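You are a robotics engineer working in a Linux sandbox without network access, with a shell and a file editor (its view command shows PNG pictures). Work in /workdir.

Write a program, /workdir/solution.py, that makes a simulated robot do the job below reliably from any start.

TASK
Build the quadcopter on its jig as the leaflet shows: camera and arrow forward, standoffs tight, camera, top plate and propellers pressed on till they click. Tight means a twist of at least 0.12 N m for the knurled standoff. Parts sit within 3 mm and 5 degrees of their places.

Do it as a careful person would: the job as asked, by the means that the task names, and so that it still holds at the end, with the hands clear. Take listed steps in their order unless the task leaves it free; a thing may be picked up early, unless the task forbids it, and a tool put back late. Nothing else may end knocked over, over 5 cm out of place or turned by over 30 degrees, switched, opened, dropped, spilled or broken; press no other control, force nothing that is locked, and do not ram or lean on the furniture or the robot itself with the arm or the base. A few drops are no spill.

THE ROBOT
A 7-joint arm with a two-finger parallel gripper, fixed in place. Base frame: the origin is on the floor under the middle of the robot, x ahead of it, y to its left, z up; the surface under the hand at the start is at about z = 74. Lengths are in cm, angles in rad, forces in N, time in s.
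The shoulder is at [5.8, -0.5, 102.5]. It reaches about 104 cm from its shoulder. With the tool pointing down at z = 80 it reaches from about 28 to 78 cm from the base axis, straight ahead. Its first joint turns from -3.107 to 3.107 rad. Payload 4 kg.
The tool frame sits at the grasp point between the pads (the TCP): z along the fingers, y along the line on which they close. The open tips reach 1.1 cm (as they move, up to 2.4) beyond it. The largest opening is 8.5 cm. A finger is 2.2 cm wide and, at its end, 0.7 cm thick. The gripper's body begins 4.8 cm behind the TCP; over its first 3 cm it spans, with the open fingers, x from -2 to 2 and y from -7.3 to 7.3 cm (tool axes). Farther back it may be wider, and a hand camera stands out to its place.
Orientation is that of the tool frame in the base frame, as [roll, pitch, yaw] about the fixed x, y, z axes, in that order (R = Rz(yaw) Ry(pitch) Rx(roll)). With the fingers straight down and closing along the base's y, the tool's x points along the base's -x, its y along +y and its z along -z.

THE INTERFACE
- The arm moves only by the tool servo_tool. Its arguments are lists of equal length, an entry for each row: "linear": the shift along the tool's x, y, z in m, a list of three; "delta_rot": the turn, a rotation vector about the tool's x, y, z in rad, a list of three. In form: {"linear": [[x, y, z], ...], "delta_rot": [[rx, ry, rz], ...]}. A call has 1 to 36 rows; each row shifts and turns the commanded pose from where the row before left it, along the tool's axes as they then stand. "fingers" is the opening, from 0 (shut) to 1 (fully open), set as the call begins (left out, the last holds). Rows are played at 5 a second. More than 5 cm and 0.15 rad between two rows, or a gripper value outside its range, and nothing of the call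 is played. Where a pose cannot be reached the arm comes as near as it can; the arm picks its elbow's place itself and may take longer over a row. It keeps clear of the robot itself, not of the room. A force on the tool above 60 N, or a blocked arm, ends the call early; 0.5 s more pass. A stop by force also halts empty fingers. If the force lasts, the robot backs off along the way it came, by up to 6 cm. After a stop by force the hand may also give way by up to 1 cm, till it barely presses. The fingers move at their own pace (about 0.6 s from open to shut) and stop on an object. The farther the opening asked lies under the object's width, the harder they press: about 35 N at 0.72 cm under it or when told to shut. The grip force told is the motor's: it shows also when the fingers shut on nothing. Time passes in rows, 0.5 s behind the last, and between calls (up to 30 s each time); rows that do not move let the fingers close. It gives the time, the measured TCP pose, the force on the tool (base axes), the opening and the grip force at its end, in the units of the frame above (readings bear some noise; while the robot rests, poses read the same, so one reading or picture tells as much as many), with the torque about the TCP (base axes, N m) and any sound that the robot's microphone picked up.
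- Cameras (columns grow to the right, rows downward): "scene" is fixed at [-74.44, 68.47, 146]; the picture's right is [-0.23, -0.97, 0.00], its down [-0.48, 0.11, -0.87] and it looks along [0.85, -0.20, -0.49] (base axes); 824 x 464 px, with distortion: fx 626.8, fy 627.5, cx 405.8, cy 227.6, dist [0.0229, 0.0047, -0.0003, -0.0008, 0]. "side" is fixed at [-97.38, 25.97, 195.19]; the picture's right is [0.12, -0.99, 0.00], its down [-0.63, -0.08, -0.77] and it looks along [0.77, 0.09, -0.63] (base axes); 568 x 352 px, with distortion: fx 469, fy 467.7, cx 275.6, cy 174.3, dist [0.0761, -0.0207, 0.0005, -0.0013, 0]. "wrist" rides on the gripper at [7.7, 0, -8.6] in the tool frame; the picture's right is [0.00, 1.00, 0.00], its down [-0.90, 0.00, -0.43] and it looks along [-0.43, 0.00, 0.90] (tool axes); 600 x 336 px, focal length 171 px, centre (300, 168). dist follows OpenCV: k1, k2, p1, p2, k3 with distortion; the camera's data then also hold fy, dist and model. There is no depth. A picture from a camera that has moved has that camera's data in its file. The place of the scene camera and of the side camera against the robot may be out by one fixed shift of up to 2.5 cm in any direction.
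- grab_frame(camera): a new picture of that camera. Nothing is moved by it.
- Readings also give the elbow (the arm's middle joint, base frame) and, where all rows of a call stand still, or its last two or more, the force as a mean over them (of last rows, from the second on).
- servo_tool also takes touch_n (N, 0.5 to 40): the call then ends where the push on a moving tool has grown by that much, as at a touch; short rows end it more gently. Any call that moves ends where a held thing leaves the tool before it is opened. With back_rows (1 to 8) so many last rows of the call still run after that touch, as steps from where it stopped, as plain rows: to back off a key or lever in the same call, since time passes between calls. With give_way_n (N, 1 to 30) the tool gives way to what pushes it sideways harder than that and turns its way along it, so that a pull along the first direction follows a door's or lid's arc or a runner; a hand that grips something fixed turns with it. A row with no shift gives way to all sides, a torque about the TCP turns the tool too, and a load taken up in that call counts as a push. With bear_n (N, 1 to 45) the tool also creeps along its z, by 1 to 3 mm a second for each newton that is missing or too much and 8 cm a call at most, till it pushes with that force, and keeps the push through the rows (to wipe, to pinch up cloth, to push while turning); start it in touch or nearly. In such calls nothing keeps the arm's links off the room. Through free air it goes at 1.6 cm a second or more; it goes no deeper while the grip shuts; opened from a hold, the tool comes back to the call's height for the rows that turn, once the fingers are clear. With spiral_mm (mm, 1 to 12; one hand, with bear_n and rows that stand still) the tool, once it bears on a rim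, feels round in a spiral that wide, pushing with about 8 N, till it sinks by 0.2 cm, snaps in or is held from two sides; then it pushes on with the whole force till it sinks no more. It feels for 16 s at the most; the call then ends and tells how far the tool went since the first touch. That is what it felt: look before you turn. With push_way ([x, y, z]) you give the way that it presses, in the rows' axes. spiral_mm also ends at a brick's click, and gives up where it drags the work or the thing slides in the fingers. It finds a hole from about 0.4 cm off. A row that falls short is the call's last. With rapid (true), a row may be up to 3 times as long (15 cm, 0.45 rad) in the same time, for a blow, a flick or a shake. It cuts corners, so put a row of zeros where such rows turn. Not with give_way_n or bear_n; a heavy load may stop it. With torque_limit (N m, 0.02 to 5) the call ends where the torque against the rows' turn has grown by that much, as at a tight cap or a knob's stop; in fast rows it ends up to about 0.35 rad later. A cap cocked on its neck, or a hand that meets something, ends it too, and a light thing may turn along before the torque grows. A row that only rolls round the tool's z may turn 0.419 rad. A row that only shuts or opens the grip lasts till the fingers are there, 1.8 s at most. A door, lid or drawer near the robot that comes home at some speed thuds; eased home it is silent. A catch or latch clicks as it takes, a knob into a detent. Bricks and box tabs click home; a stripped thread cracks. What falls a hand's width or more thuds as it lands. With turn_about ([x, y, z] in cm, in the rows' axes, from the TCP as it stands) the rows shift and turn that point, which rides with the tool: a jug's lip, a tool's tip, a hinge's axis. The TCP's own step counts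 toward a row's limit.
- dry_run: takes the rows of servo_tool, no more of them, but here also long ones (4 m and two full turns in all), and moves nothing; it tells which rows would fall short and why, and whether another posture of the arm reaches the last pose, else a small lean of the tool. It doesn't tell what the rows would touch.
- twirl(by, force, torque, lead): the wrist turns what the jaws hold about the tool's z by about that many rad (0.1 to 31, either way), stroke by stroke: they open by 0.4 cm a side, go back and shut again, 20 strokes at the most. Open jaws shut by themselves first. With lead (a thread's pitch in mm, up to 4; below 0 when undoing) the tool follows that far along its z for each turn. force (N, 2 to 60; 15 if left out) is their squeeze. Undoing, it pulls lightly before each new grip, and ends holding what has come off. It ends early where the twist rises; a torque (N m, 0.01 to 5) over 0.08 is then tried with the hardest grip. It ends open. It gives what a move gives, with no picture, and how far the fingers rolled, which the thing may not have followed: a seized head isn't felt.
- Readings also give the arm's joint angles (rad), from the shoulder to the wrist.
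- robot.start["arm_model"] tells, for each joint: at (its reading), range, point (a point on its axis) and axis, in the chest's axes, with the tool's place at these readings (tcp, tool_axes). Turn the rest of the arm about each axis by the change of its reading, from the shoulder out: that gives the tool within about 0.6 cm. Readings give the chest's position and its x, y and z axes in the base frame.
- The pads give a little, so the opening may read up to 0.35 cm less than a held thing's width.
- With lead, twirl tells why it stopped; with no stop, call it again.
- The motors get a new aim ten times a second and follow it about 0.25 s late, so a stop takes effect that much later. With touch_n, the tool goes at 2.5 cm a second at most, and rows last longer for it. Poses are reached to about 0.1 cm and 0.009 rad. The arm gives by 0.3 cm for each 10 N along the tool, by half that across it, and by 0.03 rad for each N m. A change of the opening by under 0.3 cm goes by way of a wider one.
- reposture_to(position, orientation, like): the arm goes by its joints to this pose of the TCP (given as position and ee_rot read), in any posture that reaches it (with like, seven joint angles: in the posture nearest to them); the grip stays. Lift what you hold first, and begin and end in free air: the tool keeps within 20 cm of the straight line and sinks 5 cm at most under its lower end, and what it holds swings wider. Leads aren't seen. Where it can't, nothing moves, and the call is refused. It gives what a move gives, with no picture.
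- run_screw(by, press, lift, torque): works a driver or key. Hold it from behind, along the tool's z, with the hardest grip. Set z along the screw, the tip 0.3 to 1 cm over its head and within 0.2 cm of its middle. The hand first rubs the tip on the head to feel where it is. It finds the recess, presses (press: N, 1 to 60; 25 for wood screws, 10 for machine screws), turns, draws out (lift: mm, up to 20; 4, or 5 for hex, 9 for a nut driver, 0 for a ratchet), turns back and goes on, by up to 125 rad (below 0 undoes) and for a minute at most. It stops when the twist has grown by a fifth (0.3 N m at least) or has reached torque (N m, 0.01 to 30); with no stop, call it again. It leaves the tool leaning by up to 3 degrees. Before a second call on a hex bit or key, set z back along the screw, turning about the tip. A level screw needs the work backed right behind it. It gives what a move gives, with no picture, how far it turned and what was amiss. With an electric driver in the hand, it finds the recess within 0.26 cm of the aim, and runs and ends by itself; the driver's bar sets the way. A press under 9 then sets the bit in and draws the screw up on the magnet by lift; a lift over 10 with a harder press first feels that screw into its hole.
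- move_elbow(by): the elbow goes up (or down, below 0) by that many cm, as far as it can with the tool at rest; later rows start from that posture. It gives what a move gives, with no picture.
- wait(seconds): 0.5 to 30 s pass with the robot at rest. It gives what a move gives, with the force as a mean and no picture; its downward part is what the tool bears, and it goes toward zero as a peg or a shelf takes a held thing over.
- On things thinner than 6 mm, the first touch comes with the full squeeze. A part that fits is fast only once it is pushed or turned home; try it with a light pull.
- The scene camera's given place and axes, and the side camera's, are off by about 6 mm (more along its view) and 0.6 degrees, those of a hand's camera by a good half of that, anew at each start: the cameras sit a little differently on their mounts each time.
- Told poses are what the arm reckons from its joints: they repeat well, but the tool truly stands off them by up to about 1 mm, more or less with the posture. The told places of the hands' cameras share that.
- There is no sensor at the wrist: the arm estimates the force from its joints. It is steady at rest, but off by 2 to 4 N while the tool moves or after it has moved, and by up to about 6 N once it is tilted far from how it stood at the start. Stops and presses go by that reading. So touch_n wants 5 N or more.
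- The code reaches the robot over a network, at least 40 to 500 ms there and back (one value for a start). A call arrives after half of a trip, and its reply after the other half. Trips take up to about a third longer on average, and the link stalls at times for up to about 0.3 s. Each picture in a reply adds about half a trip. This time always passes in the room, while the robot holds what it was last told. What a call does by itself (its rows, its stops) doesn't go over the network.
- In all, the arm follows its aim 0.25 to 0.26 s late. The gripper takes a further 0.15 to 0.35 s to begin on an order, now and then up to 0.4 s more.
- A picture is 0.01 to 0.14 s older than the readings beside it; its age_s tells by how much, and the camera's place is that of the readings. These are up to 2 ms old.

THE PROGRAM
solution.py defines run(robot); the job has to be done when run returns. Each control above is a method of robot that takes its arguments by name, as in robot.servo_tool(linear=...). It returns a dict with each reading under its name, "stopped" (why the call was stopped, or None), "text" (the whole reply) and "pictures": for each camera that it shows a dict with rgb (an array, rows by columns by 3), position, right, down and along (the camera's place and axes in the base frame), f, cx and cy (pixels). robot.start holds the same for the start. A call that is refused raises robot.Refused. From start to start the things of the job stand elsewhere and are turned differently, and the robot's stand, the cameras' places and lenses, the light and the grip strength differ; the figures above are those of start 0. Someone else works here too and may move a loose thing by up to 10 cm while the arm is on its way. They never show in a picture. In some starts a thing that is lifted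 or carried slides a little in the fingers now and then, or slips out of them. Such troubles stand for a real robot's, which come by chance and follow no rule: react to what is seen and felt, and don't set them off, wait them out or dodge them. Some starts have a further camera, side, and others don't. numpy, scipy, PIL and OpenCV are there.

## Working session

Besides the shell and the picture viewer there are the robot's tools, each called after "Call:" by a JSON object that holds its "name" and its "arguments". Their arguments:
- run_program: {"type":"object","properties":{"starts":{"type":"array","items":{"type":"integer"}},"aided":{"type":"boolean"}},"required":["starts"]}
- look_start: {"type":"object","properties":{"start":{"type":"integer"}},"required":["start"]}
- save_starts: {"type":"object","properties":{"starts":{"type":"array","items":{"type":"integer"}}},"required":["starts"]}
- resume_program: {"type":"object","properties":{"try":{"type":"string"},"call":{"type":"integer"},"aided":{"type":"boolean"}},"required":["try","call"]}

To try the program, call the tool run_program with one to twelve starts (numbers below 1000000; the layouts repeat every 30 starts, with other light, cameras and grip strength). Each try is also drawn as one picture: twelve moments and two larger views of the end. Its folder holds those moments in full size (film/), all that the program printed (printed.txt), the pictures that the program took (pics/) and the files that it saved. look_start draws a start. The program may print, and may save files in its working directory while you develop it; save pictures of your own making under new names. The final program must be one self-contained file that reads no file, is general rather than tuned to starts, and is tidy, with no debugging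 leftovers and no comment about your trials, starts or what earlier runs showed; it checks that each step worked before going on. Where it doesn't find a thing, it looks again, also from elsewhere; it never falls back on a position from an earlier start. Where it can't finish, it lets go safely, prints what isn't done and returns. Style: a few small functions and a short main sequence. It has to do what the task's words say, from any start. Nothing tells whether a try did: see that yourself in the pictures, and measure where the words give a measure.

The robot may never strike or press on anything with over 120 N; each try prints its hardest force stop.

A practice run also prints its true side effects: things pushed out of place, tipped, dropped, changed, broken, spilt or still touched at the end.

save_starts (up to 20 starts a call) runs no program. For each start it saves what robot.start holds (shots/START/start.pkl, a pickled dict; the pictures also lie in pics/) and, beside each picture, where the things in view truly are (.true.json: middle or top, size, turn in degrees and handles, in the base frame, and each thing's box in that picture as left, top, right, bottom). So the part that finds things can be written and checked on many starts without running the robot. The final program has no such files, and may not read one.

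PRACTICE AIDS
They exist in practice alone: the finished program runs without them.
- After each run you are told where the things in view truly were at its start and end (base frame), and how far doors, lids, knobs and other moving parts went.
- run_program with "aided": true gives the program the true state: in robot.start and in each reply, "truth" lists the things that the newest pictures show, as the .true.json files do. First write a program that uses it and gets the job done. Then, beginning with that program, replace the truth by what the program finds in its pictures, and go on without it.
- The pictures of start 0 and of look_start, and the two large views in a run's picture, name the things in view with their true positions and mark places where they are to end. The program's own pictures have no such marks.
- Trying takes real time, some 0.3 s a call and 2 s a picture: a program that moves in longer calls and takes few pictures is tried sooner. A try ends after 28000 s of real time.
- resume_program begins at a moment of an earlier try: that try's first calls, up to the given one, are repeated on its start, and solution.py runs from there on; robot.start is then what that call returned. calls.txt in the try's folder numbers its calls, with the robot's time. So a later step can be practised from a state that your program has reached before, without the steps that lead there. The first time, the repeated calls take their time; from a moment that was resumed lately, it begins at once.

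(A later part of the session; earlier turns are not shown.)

Call:
{"name": "run_program", "arguments": {"starts": [0,2,5,6,7,8,9,14,19,24,26,4], "aided": true}}

```text
start 0: the program ran to its end; ended at 759 s after 555 calls; force stops 0; side effects: none; picture: runs/014_start0/film.png
truly, at the start (base frame, cm): studded bottom plate middle [68.4, 33.1, 77.7], turned -45.0 degrees; red motor arm middle [35.2, 20.6, 75.2], turned -43.0 degrees; blue motor arm middle [26.8, 53.1, 76.9], turned 77.0 degrees; red motor arm middle [18.3, 78.5, 75.6], turned 56.0 degrees; blue motor arm middle [45.1, 48.5, 76.2], turned 10.0 degrees; clamp plate middle [63.9, 11.3, 76.1], turned 77.0 degrees; blue speed controller board middle [54.5, 21.4, 75.6], turned -45.0 degrees; green flight controller board middle [61.4, 13.1, 75.0], turned -59.0 degrees; knurled standoff middle [22.0, 63.6, 75.6], turned 86.0 degrees; knurled standoff middle [45.5, 75.2, 75.6], turned -13.0 degrees; knurled standoff middle [40.8, 57.5, 75.6], turned 144.0 degrees; knurled standoff middle [24.2, 69.0, 74.7], turned 1.0 degrees; orange nose camera middle [40.7, 26.8, 75.1], turned 58.0 degrees; antenna top plate middle [84.4, 4.6, 74.9], turned 16.0 degrees; red propeller middle [6.7, 56.2, 74.8], turned 70.0 degrees; blue propeller middle [50.7, 33.2, 75.4], turned -11.0 degrees
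truly, at the end (base frame, cm): studded bottom plate middle [47.2, 40.2, 78.9], turned -134.0 degrees; red motor arm middle [71.1, -1.9, 75.6], turned 93.0 degrees; blue motor arm middle [47.2, 31.7, 78.4], turned -90.0 degrees; red motor arm middle [55.7, 40.2, 78.4], turned 0.0 degrees; blue motor arm middle [4.7, 65.6, 75.6], turned 56.0 degrees; clamp plate middle [63.9, 11.3, 76.1], turned 77.0 degrees; blue speed controller board middle [54.5, 21.4, 75.6], turned -45.0 degrees; green flight controller board middle [61.4, 13.1, 75.0], turned -59.0 degrees; knurled standoff middle [22.0, 63.6, 75.6], turned 86.0 degrees; knurled standoff middle [45.5, 75.2, 75.6], turned -13.0 degrees; knurled standoff middle [40.8, 57.5, 75.6], turned 144.0 degrees; knurled standoff middle [24.2, 69.0, 74.7], turned 1.0 degrees; orange nose camera middle [40.7, 26.8, 75.1], turned 58.0 degrees; antenna top plate middle [84.4, 4.6, 74.9], turned 16.0 degrees; red propeller middle [6.7, 56.2, 74.8], turned 70.0 degrees; blue propeller middle [62.1, 24.0, 74.8], turned -52.0 degrees
Not fitted: blue arm, red arm, clamp plate, standoff, standoff, standoff, standoff, camera, speed controller, flight controller, top plate, blue propeller, red propeller, blue propeller, red propeller
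built 3 t 759 cpu 39

start 2: the program ran to its end; ended at 3015 s after 1249 calls; force stops 0; side effects: none; picture: runs/014_start2/film.png
truly, at the start (base frame, cm): studded bottom plate middle [81.8, 23.1, 76.8], turned 151.0 degrees; red motor arm middle [9.7, 73.3, 75.9], turned 162.0 degrees; blue motor arm middle [50.6, 53.0, 76.2], turned -38.0 degrees; red motor arm middle [27.4, 77.5, 76.7], turned 137.0 degrees; blue motor arm middle [47.0, 42.3, 76.2], turned -29.0 degrees; clamp plate middle [52.8, 18.2, 76.3], turned 169.0 degrees; blue speed controller board middle [54.5, 28.5, 75.6], turned -45.0 degrees; green flight controller board middle [59.6, 22.8, 75.6], turned -45.0 degrees; knurled standoff middle [6.8, 61.6, 75.6], turned 50.0 degrees; knurled standoff middle [34.1, 68.8, 76.1], turned 65.0 degrees; knurled standoff middle [41.7, 52.4, 76.2], turned 125.0 degrees; knurled standoff middle [27.8, 52.0, 75.6], turned -83.0 degrees; orange nose camera middle [60.9, 29.9, 75.1], turned -51.0 degrees; antenna top plate middle [75.1, 12.9, 74.9], turned -18.0 degrees; red propeller middle [13.2, 56.8, 74.9], turned -118.0 degrees; blue propeller middle [42.7, 27.7, 75.3], turned 11.0 degrees
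truly, at the end (base frame, cm): studded bottom plate middle [47.2, 47.2, 79.0], turned -44.0 degrees; red motor arm middle [38.8, 47.0, 78.4], turned -178.0 degrees; blue motor arm middle [47.5, 38.8, 78.4], turned -87.0 degrees; red motor arm middle [55.7, 47.5, 78.4], turned 2.0 degrees; blue motor arm middle [47.0, 55.8, 78.4], turned 91.0 degrees; clamp plate middle [46.4, 46.3, 78.4], turned -44.0 degrees; blue speed controller board middle [47.6, 47.5, 78.0], turned -44.0 degrees; green flight controller board middle [47.3, 47.2, 78.8], turned 136.0 degrees; knurled standoff middle [42.7, 47.1, 79.1], turned -77.0 degrees; knurled standoff middle [47.1, 51.7, 79.1], turned -34.0 degrees; knurled standoff middle [47.3, 42.7, 79.1], turned -101.0 degrees; knurled standoff middle [51.7, 47.3, 79.1], turned -125.0 degrees; orange nose camera middle [43.0, 42.8, 78.7], turned -43.0 degrees; antenna top plate middle [47.2, 47.2, 81.7], turned -44.0 degrees; red propeller middle [61.2, 47.7, 79.9], turned -178.0 degrees; blue propeller middle [47.8, 33.2, 80.0], turned 91.0 degrees
Not fitted: red propeller
built 17 t 3014 cpu 79

start 5: the program ran to its end; ended at 1539 s after 612 calls; force stops 0; side effects: none; picture: runs/014_start5/film.png
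truly, at the start (base frame, cm): studded bottom plate middle [78.6, 22.8, 77.4], turned 159.0 degrees; red motor arm middle [28.2, 50.2, 77.1], turned -52.0 degrees; blue motor arm middle [30.1, 60.7, 77.3], turned 147.0 degrees; red motor arm middle [41.5, 47.8, 75.6], turned -134.0 degrees; blue motor arm middle [36.7, 66.6, 77.1], turned -67.0 degrees; clamp plate middle [70.4, 9.6, 75.8], turned -80.0 degrees; blue speed controller board middle [58.7, 17.9, 75.6], turned -47.0 degrees; green flight controller board middle [65.9, 10.4, 74.8], turned -41.0 degrees; knurled standoff middle [19.5, 48.1, 75.6], turned 70.0 degrees; knurled standoff middle [11.3, 60.4, 75.6], turned -47.0 degrees; knurled standoff middle [11.3, 46.9, 75.6], turned 80.0 degrees; knurled standoff middle [46.2, 58.2, 75.6], turned 3.0 degrees; orange nose camera middle [44.0, 24.3, 75.1], turned 142.0 degrees; antenna top plate middle [66.5, 0.2, 74.9], turned -28.0 degrees; red propeller middle [30.1, 38.3, 74.8], turned 147.0 degrees; blue propeller middle [40.6, 14.0, 74.8], turned -31.0 degrees
truly, at the end (base frame, cm): studded bottom plate middle [50.8, 36.6, 79.0], turned -136.0 degrees; red motor arm middle [42.3, 36.6, 78.4], turned -180.0 degrees; blue motor arm middle [50.7, 28.2, 78.4], turned -90.0 degrees; red motor arm middle [59.2, 36.5, 78.4], turned 0.0 degrees; blue motor arm middle [50.9, 45.1, 78.4], turned 89.0 degrees; clamp plate middle [49.9, 35.7, 78.4], turned -46.0 degrees; blue speed controller board middle [58.7, 17.9, 75.6], turned -47.0 degrees; green flight controller board middle [65.9, 10.4, 74.8], turned -41.0 degrees; knurled standoff middle [55.3, 36.5, 79.1], turned 1.0 degrees; knurled standoff middle [50.9, 41.1, 79.1], turned -11.0 degrees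; knurled standoff middle [11.3, 46.9, 75.6], turned 80.0 degrees; knurled standoff middle [50.7, 32.1, 79.1], turned -36.0 degrees; orange nose camera middle [44.0, 24.3, 75.1], turned 142.0 degrees; antenna top plate middle [66.5, 0.2, 74.9], turned -28.0 degrees; red propeller middle [30.1, 38.3, 74.8], turned 147.0 degrees; blue propeller middle [40.6, 14.0, 74.8], turned -31.0 degrees
Not fitted: standoff, camera, speed controller, flight controller, top plate, blue propeller, red propeller, blue propeller, red propeller
built 9 t 1538 cpu 76

start 6: the program ran to its end; ended at 1686 s after 703 calls; force stops 0; side effects: none; picture: runs/014_start6/film.png
truly, at the start (base frame, cm): studded bottom plate middle [83.9, 6.4, 76.4], turned 121.0 degrees; red motor arm middle [45.1, 35.2, 76.2], turned -84.0 degrees; blue motor arm middle [58.4, 41.6, 76.2], turned 84.0 degrees; red motor arm middle [32.9, 55.3, 76.1], turned -145.0 degrees; blue motor arm middle [38.4, 66.4, 76.9], turned -64.0 degrees; clamp plate middle [70.1, -6.6, 76.2], turned 2.0 degrees; blue speed controller board middle [57.3, 17.3, 75.6], turned -42.0 degrees; green flight controller board middle [62.6, 12.2, 75.6], turned -47.0 degrees; knurled standoff middle [23.5, 77.0, 75.6], turned 160.0 degrees; knurled standoff middle [9.8, 54.0, 75.6], turned 91.0 degrees; knurled standoff middle [48.5, 59.5, 75.6], turned 33.0 degrees; knurled standoff middle [29.4, 36.4, 75.6], turned -56.0 degrees; orange nose camera middle [57.5, 4.7, 75.1], turned -71.0 degrees; antenna top plate middle [74.1, -8.6, 74.9], turned -86.0 degrees; red propeller middle [22.2, 46.7, 75.2], turned 163.0 degrees; blue propeller middle [46.7, 10.9, 74.8], turned 129.0 degrees
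truly, at the end (base frame, cm): studded bottom plate middle [50.8, 36.6, 79.0], turned -135.0 degrees; red motor arm middle [42.4, 36.5, 78.4], turned -178.0 degrees; blue motor arm middle [50.9, 28.2, 78.4], turned -90.0 degrees; red motor arm middle [59.2, 36.8, 78.4], turned 2.0 degrees; blue motor arm middle [50.8, 45.1, 78.4], turned 90.0 degrees; clamp plate middle [49.9, 35.7, 78.4], turned -45.0 degrees; blue speed controller board middle [51.1, 36.9, 78.0], turned -45.0 degrees; green flight controller board middle [50.8, 36.6, 78.8], turned -45.0 degrees; knurled standoff middle [46.3, 36.6, 79.1], turned -141.0 degrees; knurled standoff middle [50.8, 41.1, 79.1], turned -23.0 degrees; knurled standoff middle [55.3, 36.6, 79.1], turned -118.0 degrees; knurled standoff middle [50.8, 32.1, 79.1], turned -162.0 degrees; orange nose camera middle [46.5, 32.2, 78.7], turned -46.0 degrees; antenna top plate middle [50.8, 36.6, 81.7], turned 45.0 degrees; red propeller middle [36.8, 36.3, 80.0], turned 180.0 degrees; blue propeller middle [50.9, 50.6, 80.0], turned 90.0 degrees
built 18 t 1686 cpu 41

start 7: the program ran to its end; ended at 1907 s after 703 calls; force stops 0; side effects: none; picture: runs/014_start7/film.png
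truly, at the start (base frame, cm): studded bottom plate middle [46.9, 32.6, 77.7], turned -170.0 degrees; red motor arm middle [27.7, 65.4, 77.3], turned -41.0 degrees; blue motor arm middle [14.8, 83.9, 75.6], turned -140.0 degrees; red motor arm middle [22.3, 59.9, 77.3], turned -52.0 degrees; blue motor arm middle [29.7, 70.9, 77.1], turned 136.0 degrees; clamp plate middle [49.8, 50.1, 75.7], turned -47.0 degrees; blue speed controller board middle [46.7, 27.8, 75.8], turned -44.0 degrees; green flight controller board middle [60.0, 23.6, 74.4], turned -57.0 degrees; knurled standoff middle [15.9, 38.2, 75.6], turned -6.0 degrees; knurled standoff middle [31.3, 78.2, 75.6], turned -49.0 degrees; knurled standoff middle [1.4, 61.5, 75.6], turned -154.0 degrees; knurled standoff middle [36.2, 75.8, 75.6], turned -96.0 degrees; orange nose camera middle [53.5, 14.4, 75.1], turned -128.0 degrees; antenna top plate middle [63.8, 5.1, 74.9], turned 10.0 degrees; red propeller middle [9.2, 59.7, 74.8], turned -39.0 degrees; blue propeller middle [32.7, 50.3, 75.4], turned 40.0 degrees
truly, at the end (base frame, cm): studded bottom plate middle [40.2, 47.2, 79.0], turned 135.0 degrees; red motor arm middle [31.7, 47.2, 78.4], turned -180.0 degrees; blue motor arm middle [40.3, 55.7, 78.4], turned 89.0 degrees; red motor arm middle [48.7, 47.3, 78.4], turned 1.0 degrees; blue motor arm middle [40.2, 38.8, 78.4], turned -89.0 degrees; clamp plate middle [39.3, 46.3, 78.4], turned -45.0 degrees; blue speed controller board middle [40.5, 47.5, 78.0], turned -45.0 degrees; green flight controller board middle [40.2, 47.2, 78.8], turned -45.0 degrees; knurled standoff middle [40.2, 42.7, 79.1], turned -64.0 degrees; knurled standoff middle [40.2, 51.7, 79.1], turned 18.0 degrees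; knurled standoff middle [35.7, 47.3, 79.1], turned 149.0 degrees; knurled standoff middle [44.7, 47.2, 79.1], turned 43.0 degrees; orange nose camera middle [35.8, 42.9, 78.7], turned -44.0 degrees; antenna top plate middle [40.2, 47.2, 81.7], turned 45.0 degrees; red propeller middle [26.2, 47.2, 80.0], turned 0.0 degrees; blue propeller middle [40.3, 33.2, 80.0], turned -90.0 degrees
built 18 t 1906 cpu 51

start 8: the program ran to its end; ended at 868 s after 526 calls; force stops 0; side effects: none; picture: runs/014_start8/film.png
truly, at the start (base frame, cm): studded bottom plate middle [52.8, -11.6, 76.7], turned 5.0 degrees; red motor arm middle [44.2, 8.5, 76.2], turned -141.0 degrees; blue motor arm middle [44.2, 27.0, 77.2], turned 105.0 degrees; red motor arm middle [57.5, 52.6, 75.6], turned 28.0 degrees; blue motor arm middle [66.9, 32.2, 75.8], turned 94.0 degrees; clamp plate middle [43.4, -34.9, 76.6], turned 51.0 degrees; blue speed controller board middle [43.4, -13.1, 75.6], turned -92.0 degrees; green flight controller board middle [43.7, -21.0, 75.6], turned -92.0 degrees; knurled standoff middle [34.9, 38.0, 75.6], turned 176.0 degrees; knurled standoff middle [36.7, 23.8, 75.6], turned -53.0 degrees; knurled standoff middle [43.7, 51.4, 75.6], turned 138.0 degrees; knurled standoff middle [54.1, 30.8, 76.1], turned 147.0 degrees; orange nose camera middle [69.4, -27.7, 75.1], turned 42.0 degrees; antenna top plate middle [41.0, -34.6, 74.9], turned -122.0 degrees; red propeller middle [39.6, 41.8, 74.8], turned -176.0 degrees; blue propeller middle [34.1, 9.9, 75.3], turned -98.0 degrees
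truly, at the end (base frame, cm): studded bottom plate middle [45.2, -44.6, 76.4], turned -28.0 degrees; red motor arm middle [37.8, 53.3, 75.6], turned 78.0 degrees; blue motor arm middle [57.7, 10.8, 78.3], turned 44.0 degrees; red motor arm middle [39.8, -30.1, 75.9], turned 149.0 degrees; blue motor arm middle [64.9, -12.9, 75.6], turned -90.0 degrees; clamp plate middle [34.1, -39.0, 75.3], turned 40.0 degrees; blue speed controller board middle [43.4, -13.1, 75.6], turned -92.0 degrees; green flight controller board middle [43.7, -21.0, 75.6], turned -92.0 degrees; knurled standoff middle [34.9, 38.0, 75.6], turned 176.0 degrees; knurled standoff middle [36.7, 23.8, 75.6], turned -53.0 degrees; knurled standoff middle [45.5, 53.0, 74.7], turned 134.0 degrees; knurled standoff middle [54.1, 30.8, 76.1], turned 147.0 degrees; orange nose camera middle [69.4, -27.7, 75.1], turned 42.0 degrees; antenna top plate middle [40.6, -34.7, 74.9], turned -124.0 degrees; red propeller middle [39.6, 41.8, 74.8], turned -176.0 degrees; blue propeller middle [34.1, 9.9, 75.3], turned -98.0 degrees
Not fitted: blue arm, red arm, clamp plate, standoff, standoff, standoff, standoff, camera, speed controller, flight controller, top plate, blue propeller, red propeller, blue propeller, red propeller
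built 3 t 868 cpu 116

start 9: the program ran to its end; ended at 1634 s after 639 calls; force stops 0; side effects: none; picture: runs/014_start9/film.png
truly, at the start (base frame, cm): studded bottom plate middle [63.0, 16.2, 76.7], turned 72.0 degrees; red motor arm middle [25.3, 72.8, 75.6], turned 113.0 degrees; blue motor arm middle [53.2, 37.6, 76.2], turned 151.0 degrees; red motor arm middle [26.8, 54.2, 76.9], turned -76.0 degrees; blue motor arm middle [34.8, 59.3, 77.1], turned -35.0 degrees; clamp plate middle [84.8, 12.8, 75.4], turned -74.0 degrees; blue speed controller board middle [54.3, 14.0, 75.6], turned -41.0 degrees; green flight controller board middle [59.8, 8.7, 75.6], turned -41.0 degrees; knurled standoff middle [15.6, 72.6, 75.6], turned -159.0 degrees; knurled standoff middle [26.8, 32.7, 75.6], turned -53.0 degrees; knurled standoff middle [40.7, 69.2, 75.6], turned 33.0 degrees; knurled standoff middle [29.3, 42.0, 75.6], turned 21.0 degrees; orange nose camera middle [64.6, -6.6, 75.1], turned -53.0 degrees; antenna top plate middle [71.9, 2.4, 74.9], turned 59.0 degrees; red propeller middle [6.4, 58.8, 74.8], turned 36.0 degrees; blue propeller middle [36.8, 17.2, 75.4], turned -33.0 degrees
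truly, at the end (base frame, cm): studded bottom plate middle [47.2, 33.1, 79.0], turned 135.0 degrees; red motor arm middle [38.7, 32.9, 78.4], turned -179.0 degrees; blue motor arm middle [47.1, 41.6, 78.4], turned 91.0 degrees; red motor arm middle [55.7, 33.2, 78.4], turned 2.0 degrees; blue motor arm middle [47.3, 24.6, 78.4], turned -89.0 degrees; clamp plate middle [46.3, 32.2, 78.4], turned -45.0 degrees; blue speed controller board middle [47.5, 33.4, 78.0], turned -45.0 degrees; green flight controller board middle [47.2, 33.1, 78.8], turned -45.0 degrees; knurled standoff middle [42.7, 33.1, 79.1], turned -68.0 degrees; knurled standoff middle [51.7, 33.1, 79.1], turned -126.0 degrees; knurled standoff middle [47.2, 37.6, 79.1], turned -170.0 degrees; knurled standoff middle [47.2, 28.6, 79.1], turned -97.0 degrees; orange nose camera middle [42.9, 28.7, 78.7], turned -46.0 degrees; antenna top plate middle [47.2, 33.1, 81.7], turned 45.0 degrees; red propeller middle [33.2, 32.8, 80.0], turned 0.0 degrees; blue propeller middle [47.4, 19.1, 80.0], turned 90.0 degrees
built 18 t 1633 cpu 48

start 14: the program ran to its end; ended at 1624 s after 591 calls; force stops 0; side effects: none; picture: runs/014_start14/film.png
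truly, at the start (base frame, cm): studded bottom plate middle [48.2, -22.4, 76.7], turned -146.0 degrees; red motor arm middle [51.9, 5.6, 76.2], turned 145.0 degrees; blue motor arm middle [51.5, -13.4, 75.8], turned 0.0 degrees; red motor arm middle [44.3, 28.7, 76.1], turned 7.0 degrees; blue motor arm middle [50.4, 18.1, 75.2], turned -175.0 degrees; clamp plate middle [61.7, -32.2, 76.3], turned 92.0 degrees; blue speed controller board middle [43.8, -18.3, 75.6], turned -88.0 degrees; green flight controller board middle [43.6, -25.9, 75.6], turned -88.0 degrees; knurled standoff middle [34.4, 44.9, 75.6], turned 163.0 degrees; knurled standoff middle [43.4, 50.2, 75.6], turned 98.0 degrees; knurled standoff middle [62.7, 37.9, 75.6], turned 133.0 degrees; knurled standoff middle [69.9, 39.9, 75.6], turned -17.0 degrees; orange nose camera middle [49.0, -42.4, 75.1], turned 65.0 degrees; antenna top plate middle [62.7, -45.1, 74.9], turned 1.0 degrees; red propeller middle [31.2, 11.8, 75.1], turned 87.0 degrees; blue propeller middle [33.4, 2.9, 75.3], turned 176.0 degrees
truly, at the end (base frame, cm): studded bottom plate middle [51.8, 0.0, 79.0], turned 90.0 degrees; red motor arm middle [45.7, 5.9, 78.4], turned 136.0 degrees; blue motor arm middle [45.8, -6.0, 78.4], turned -135.0 degrees; red motor arm middle [57.8, -5.9, 78.4], turned -44.0 degrees; blue motor arm middle [57.7, 6.1, 78.4], turned 45.0 degrees; clamp plate middle [50.5, 0.0, 78.4], turned -90.0 degrees; blue speed controller board middle [52.2, 0.0, 78.0], turned -90.0 degrees; green flight controller board middle [51.7, 0.0, 78.8], turned -90.0 degrees; knurled standoff middle [54.9, 3.2, 79.1], turned 113.0 degrees; knurled standoff middle [48.6, 3.2, 79.1], turned 148.0 degrees;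 knurled standoff middle [48.6, -3.2, 79.1], turned 131.0 degrees; knurled standoff middle [55.0, -3.1, 79.1], turned -23.0 degrees; orange nose camera middle [45.6, 0.0, 78.7], turned -91.0 degrees; antenna top plate middle [51.8, 0.0, 81.7], turned 90.0 degrees; red propeller middle [61.8, -9.7, 80.0], turned -47.0 degrees; blue propeller middle [41.9, -9.9, 80.0], turned -135.0 degrees
built 18 t 1623 cpu 38

start 19: the program ran to its end; ended at 320 s after 211 calls; force stops 0; side effects: none; picture: runs/014_start19/film.png
truly, at the start (base frame, cm): studded bottom plate middle [48.5, -25.7, 76.7], turned -29.0 degrees; red motor arm middle [42.4, 23.4, 76.1], turned 176.0 degrees; blue motor arm middle [57.2, 37.1, 75.8], turned -5.0 degrees; red motor arm middle [55.5, -8.2, 76.2], turned -101.0 degrees; blue motor arm middle [56.4, 21.1, 77.1], turned 97.0 degrees; clamp plate middle [64.3, -34.3, 75.4], turned -56.0 degrees; blue speed controller board middle [44.4, -23.2, 75.8], turned -89.0 degrees; green flight controller board middle [43.1, -30.0, 75.6], turned -93.0 degrees; knurled standoff middle [43.3, 10.6, 75.6], turned 35.0 degrees; knurled standoff middle [66.4, 12.8, 75.6], turned 117.0 degrees; knurled standoff middle [57.9, 49.4, 75.6], turned 79.0 degrees; knurled standoff middle [30.8, 31.9, 75.6], turned 104.0 degrees; orange nose camera middle [63.4, -23.1, 75.1], turned -61.0 degrees; antenna top plate middle [74.9, -36.5, 74.9], turned 173.0 degrees; red propeller middle [41.5, -2.9, 75.4], turned 127.0 degrees; blue propeller middle [33.0, -13.0, 75.9], turned -90.0 degrees
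truly, at the end (base frame, cm): studded bottom plate middle [48.5, -25.7, 76.7], turned -29.0 degrees; red motor arm middle [42.4, 23.4, 76.1], turned 176.0 degrees; blue motor arm middle [57.2, 37.1, 75.8], turned -5.0 degrees; red motor arm middle [43.9, -40.0, 75.6], turned 29.0 degrees; blue motor arm middle [56.4, 21.1, 77.1], turned 97.0 degrees; clamp plate middle [64.3, -34.3, 75.4], turned -56.0 degrees; blue speed controller board middle [44.4, -23.2, 75.8], turned -89.0 degrees; green flight controller board middle [43.1, -30.0, 75.6], turned -93.0 degrees; knurled standoff middle [43.3, 10.6, 75.6], turned 35.0 degrees; knurled standoff middle [66.4, 12.8, 75.6], turned 117.0 degrees; knurled standoff middle [57.9, 49.4, 75.6], turned 79.0 degrees; knurled standoff middle [30.8, 31.9, 75.6], turned 104.0 degrees; orange nose camera middle [63.4, -23.1, 75.1], turned -61.0 degrees; antenna top plate middle [74.9, -36.5, 74.9], turned 173.0 degrees; red propeller middle [34.8, 35.1, 74.8], turned -109.0 degrees; blue propeller middle [33.0, -13.0, 75.9], turned -90.0 degrees
Not fitted: bottom plate, blue arm, red arm, blue arm, red arm, clamp plate, standoff, standoff, standoff, standoff, camera, speed controller, flight controller, top plate, blue propeller, red propeller, blue propeller, red propeller
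built 0 t 319 cpu 63

start 24: the program ran to its end; ended at 1786 s after 688 calls; force stops 0; side effects: none; picture: runs/014_start24/film.png
truly, at the start (base frame, cm): studded bottom plate middle [48.9, -24.5, 77.9], turned -34.0 degrees; red motor arm middle [64.0, 52.8, 75.6], turned -48.0 degrees; blue motor arm middle [60.1, 29.1, 77.1], turned -87.0 degrees; red motor arm middle [49.0, 30.5, 77.1], turned -54.0 degrees; blue motor arm middle [63.3, 5.7, 76.2], turned 139.0 degrees; clamp plate middle [71.4, -25.3, 75.3], turned 35.0 degrees; blue speed controller board middle [48.7, -13.4, 75.6], turned -90.0 degrees; green flight controller board middle [48.5, -21.5, 75.8], turned -86.0 degrees; knurled standoff middle [38.4, 46.8, 75.6], turned -58.0 degrees; knurled standoff middle [52.4, 49.8, 75.6], turned 104.0 degrees; knurled standoff middle [39.3, 38.8, 75.6], turned 121.0 degrees; knurled standoff middle [66.6, 33.7, 76.1], turned 131.0 degrees; orange nose camera middle [34.3, -25.3, 75.1], turned 2.0 degrees; antenna top plate middle [56.9, -40.6, 74.9], turned 31.0 degrees; red propeller middle [38.0, 29.0, 75.9], turned -90.0 degrees; blue propeller middle [41.3, 12.8, 74.9], turned 88.0 degrees
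truly, at the end (base frame, cm): studded bottom plate middle [56.8, 5.0, 79.0], turned -90.0 degrees; red motor arm middle [50.8, 10.9, 78.4], turned 136.0 degrees; blue motor arm middle [50.8, -1.0, 78.4], turned -135.0 degrees; red motor arm middle [62.9, -0.9, 78.4], turned -44.0 degrees; blue motor arm middle [62.7, 11.1, 78.4], turned 47.0 degrees; clamp plate middle [55.5, 5.0, 78.4], turned -90.0 degrees; blue speed controller board middle [57.2, 5.0, 78.0], turned -90.0 degrees; green flight controller board middle [56.8, 5.0, 78.8], turned -90.0 degrees; knurled standoff middle [60.0, 8.2, 79.1], turned -41.0 degrees; knurled standoff middle [53.7, 8.2, 79.1], turned 176.0 degrees; knurled standoff middle [53.6, 1.9, 79.1], turned 24.0 degrees; orange nose camera middle [50.6, 5.0, 78.7], turned -91.0 degrees; antenna top plate middle [56.8, 5.0, 81.7], turned -90.0 degrees; red propeller middle [66.8, -4.7, 80.0], turned 135.0 degrees; blue propeller middle [66.5, 15.2, 80.0], turned 45.0 degrees; red propeller middle [46.8, 14.8, 80.0], turned -45.0 degrees
built 18 t 1785 cpu 45

start 26: the program ran to its end; ended at 1891 s after 773 calls; force stops 0; side effects: none; picture: runs/014_start26/film.png
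truly, at the start (base frame, cm): studded bottom plate middle [62.2, 6.4, 77.0], turned 83.0 degrees; red motor arm middle [23.3, 52.7, 77.1], turned 137.0 degrees; blue motor arm middle [25.1, 79.8, 75.6], turned 22.0 degrees; red motor arm middle [27.3, 58.2, 77.1], turned 139.0 degrees; blue motor arm middle [45.5, 50.3, 76.2], turned 146.0 degrees; clamp plate middle [80.7, 12.1, 75.4], turned -137.0 degrees; blue speed controller board middle [54.5, 21.4, 75.6], turned -45.0 degrees; green flight controller board middle [56.9, 9.4, 74.4], turned -33.0 degrees; knurled standoff middle [13.0, 57.6, 75.6], turned 26.0 degrees; knurled standoff middle [21.9, 69.3, 76.1], turned -45.0 degrees; knurled standoff middle [43.3, 78.4, 75.6], turned -61.0 degrees; knurled standoff middle [8.8, 73.3, 75.6], turned -168.0 degrees; orange nose camera middle [48.2, 19.4, 75.1], turned -121.0 degrees; antenna top plate middle [68.4, 1.4, 74.9], turned -14.0 degrees; red propeller middle [13.8, 45.6, 74.9], turned 76.0 degrees; blue propeller middle [66.3, 32.8, 75.1], turned -144.0 degrees
truly, at the end (base frame, cm): studded bottom plate middle [47.3, 40.2, 79.0], turned 135.0 degrees; red motor arm middle [38.8, 40.0, 78.4], turned -178.0 degrees; blue motor arm middle [47.4, 48.6, 78.4], turned 88.0 degrees; red motor arm middle [55.8, 40.1, 78.4], turned 0.0 degrees; blue motor arm middle [47.4, 31.6, 78.4], turned -89.0 degrees; clamp plate middle [46.4, 39.3, 78.4], turned -45.0 degrees; blue speed controller board middle [47.6, 40.5, 78.0], turned -45.0 degrees; green flight controller board middle [47.3, 40.2, 78.8], turned 135.0 degrees; knurled standoff middle [47.3, 35.7, 79.1], turned 19.0 degrees; knurled standoff middle [47.3, 44.7, 79.1], turned 7.0 degrees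; knurled standoff middle [51.8, 40.2, 79.1], turned -56.0 degrees; knurled standoff middle [42.8, 40.1, 79.1], turned -159.0 degrees; orange nose camera middle [43.0, 35.8, 78.7], turned -46.0 degrees; antenna top plate middle [47.3, 40.2, 81.7], turned -45.0 degrees; red propeller middle [61.3, 40.1, 80.0], turned 0.0 degrees; blue propeller middle [47.5, 26.1, 80.0], turned -89.0 degrees
built 18 t 1891 cpu 52

start 4: the program ran to its end; ended at 1639 s after 565 calls; force stops 0; side effects: none; picture: runs/014_start4/film.png
truly, at the start (base frame, cm): studded bottom plate middle [39.5, -32.5, 77.7], turned -7.0 degrees; red motor arm middle [52.4, -10.3, 76.2], turned 179.0 degrees; blue motor arm middle [50.3, -20.3, 76.2], turned -21.0 degrees; red motor arm middle [38.1, 23.5, 75.6], turned 89.0 degrees; blue motor arm middle [57.8, 11.5, 77.1], turned -78.0 degrees; clamp plate middle [45.4, -65.1, 75.3], turned -127.0 degrees; blue speed controller board middle [43.7, -33.1, 76.1], turned -90.0 degrees; green flight controller board middle [52.0, -34.8, 74.4], turned -112.0 degrees; knurled standoff middle [53.8, 27.4, 75.6], turned 165.0 degrees; knurled standoff middle [36.6, 10.9, 75.6], turned 41.0 degrees; knurled standoff middle [73.2, 16.8, 75.6], turned 59.0 degrees; knurled standoff middle [46.4, 32.0, 75.6], turned -121.0 degrees; orange nose camera middle [37.1, -49.7, 75.1], turned 157.0 degrees; antenna top plate middle [50.7, -61.1, 74.9], turned -134.0 degrees; red propeller middle [37.9, -7.5, 74.8], turned 95.0 degrees; blue propeller middle [33.0, -23.0, 75.9], turned -90.0 degrees
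truly, at the end (base frame, cm): studded bottom plate middle [51.8, -15.0, 79.0], turned -90.0 degrees; red motor arm middle [45.8, -9.0, 78.4], turned 135.0 degrees; blue motor arm middle [57.9, -9.0, 78.4], turned 45.0 degrees; red motor arm middle [57.8, -20.9, 78.4], turned -44.0 degrees; blue motor arm middle [45.8, -20.9, 78.4], turned -135.0 degrees; clamp plate middle [50.5, -15.0, 78.4], turned -90.0 degrees; blue speed controller board middle [52.2, -15.0, 78.0], turned -90.0 degrees; green flight controller board middle [51.8, -15.0, 78.8], turned -90.0 degrees; knurled standoff middle [55.0, -11.8, 79.1], turned 101.0 degrees; knurled standoff middle [48.6, -18.1, 79.1], turned -159.0 degrees; knurled standoff middle [55.0, -18.2, 79.1], turned -72.0 degrees; knurled standoff middle [48.6, -11.8, 79.1], turned 96.0 degrees; orange nose camera middle [45.6, -14.9, 78.7], turned -89.0 degrees; antenna top plate middle [51.8, -15.0, 81.7], turned -90.0 degrees; red propeller middle [61.8, -24.8, 80.0], turned 135.0 degrees; blue propeller middle [61.8, -5.1, 80.0], turned 46.0 degrees
built 18 t 1638 cpu 40
```

```bash
cd /workdir; ls; ls runs | tail -30; wc -l dev/s*.py
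```

```text
dev
pics
runs
shots
solution.py
start0
009_start22
010_start0
010_start1
010_start14
010_start19
010_start2
010_start3
010_start4
010_start5
010_start6
010_start7
010_start8
010_start9
011_start1
011_start3
011_start4
012_start3
013_start3
014_start0
014_start14
014_start19
014_start2
014_start24
014_start26
014_start4
014_start5
014_start6
014_start7
014_start8
014_start9
   32 dev/s0_dev.py
  176 dev/s1_shapes.py
  210 dev/s2_parts.py
  245 dev/s3_sight.py
   96 dev/s4_hand.py
  101 dev/s5_find.py
  195 dev/s6_search.py
  276 dev/s7_plan.py
  335 dev/s8_act.py
   94 dev/s9_main.py
 1760 total
```

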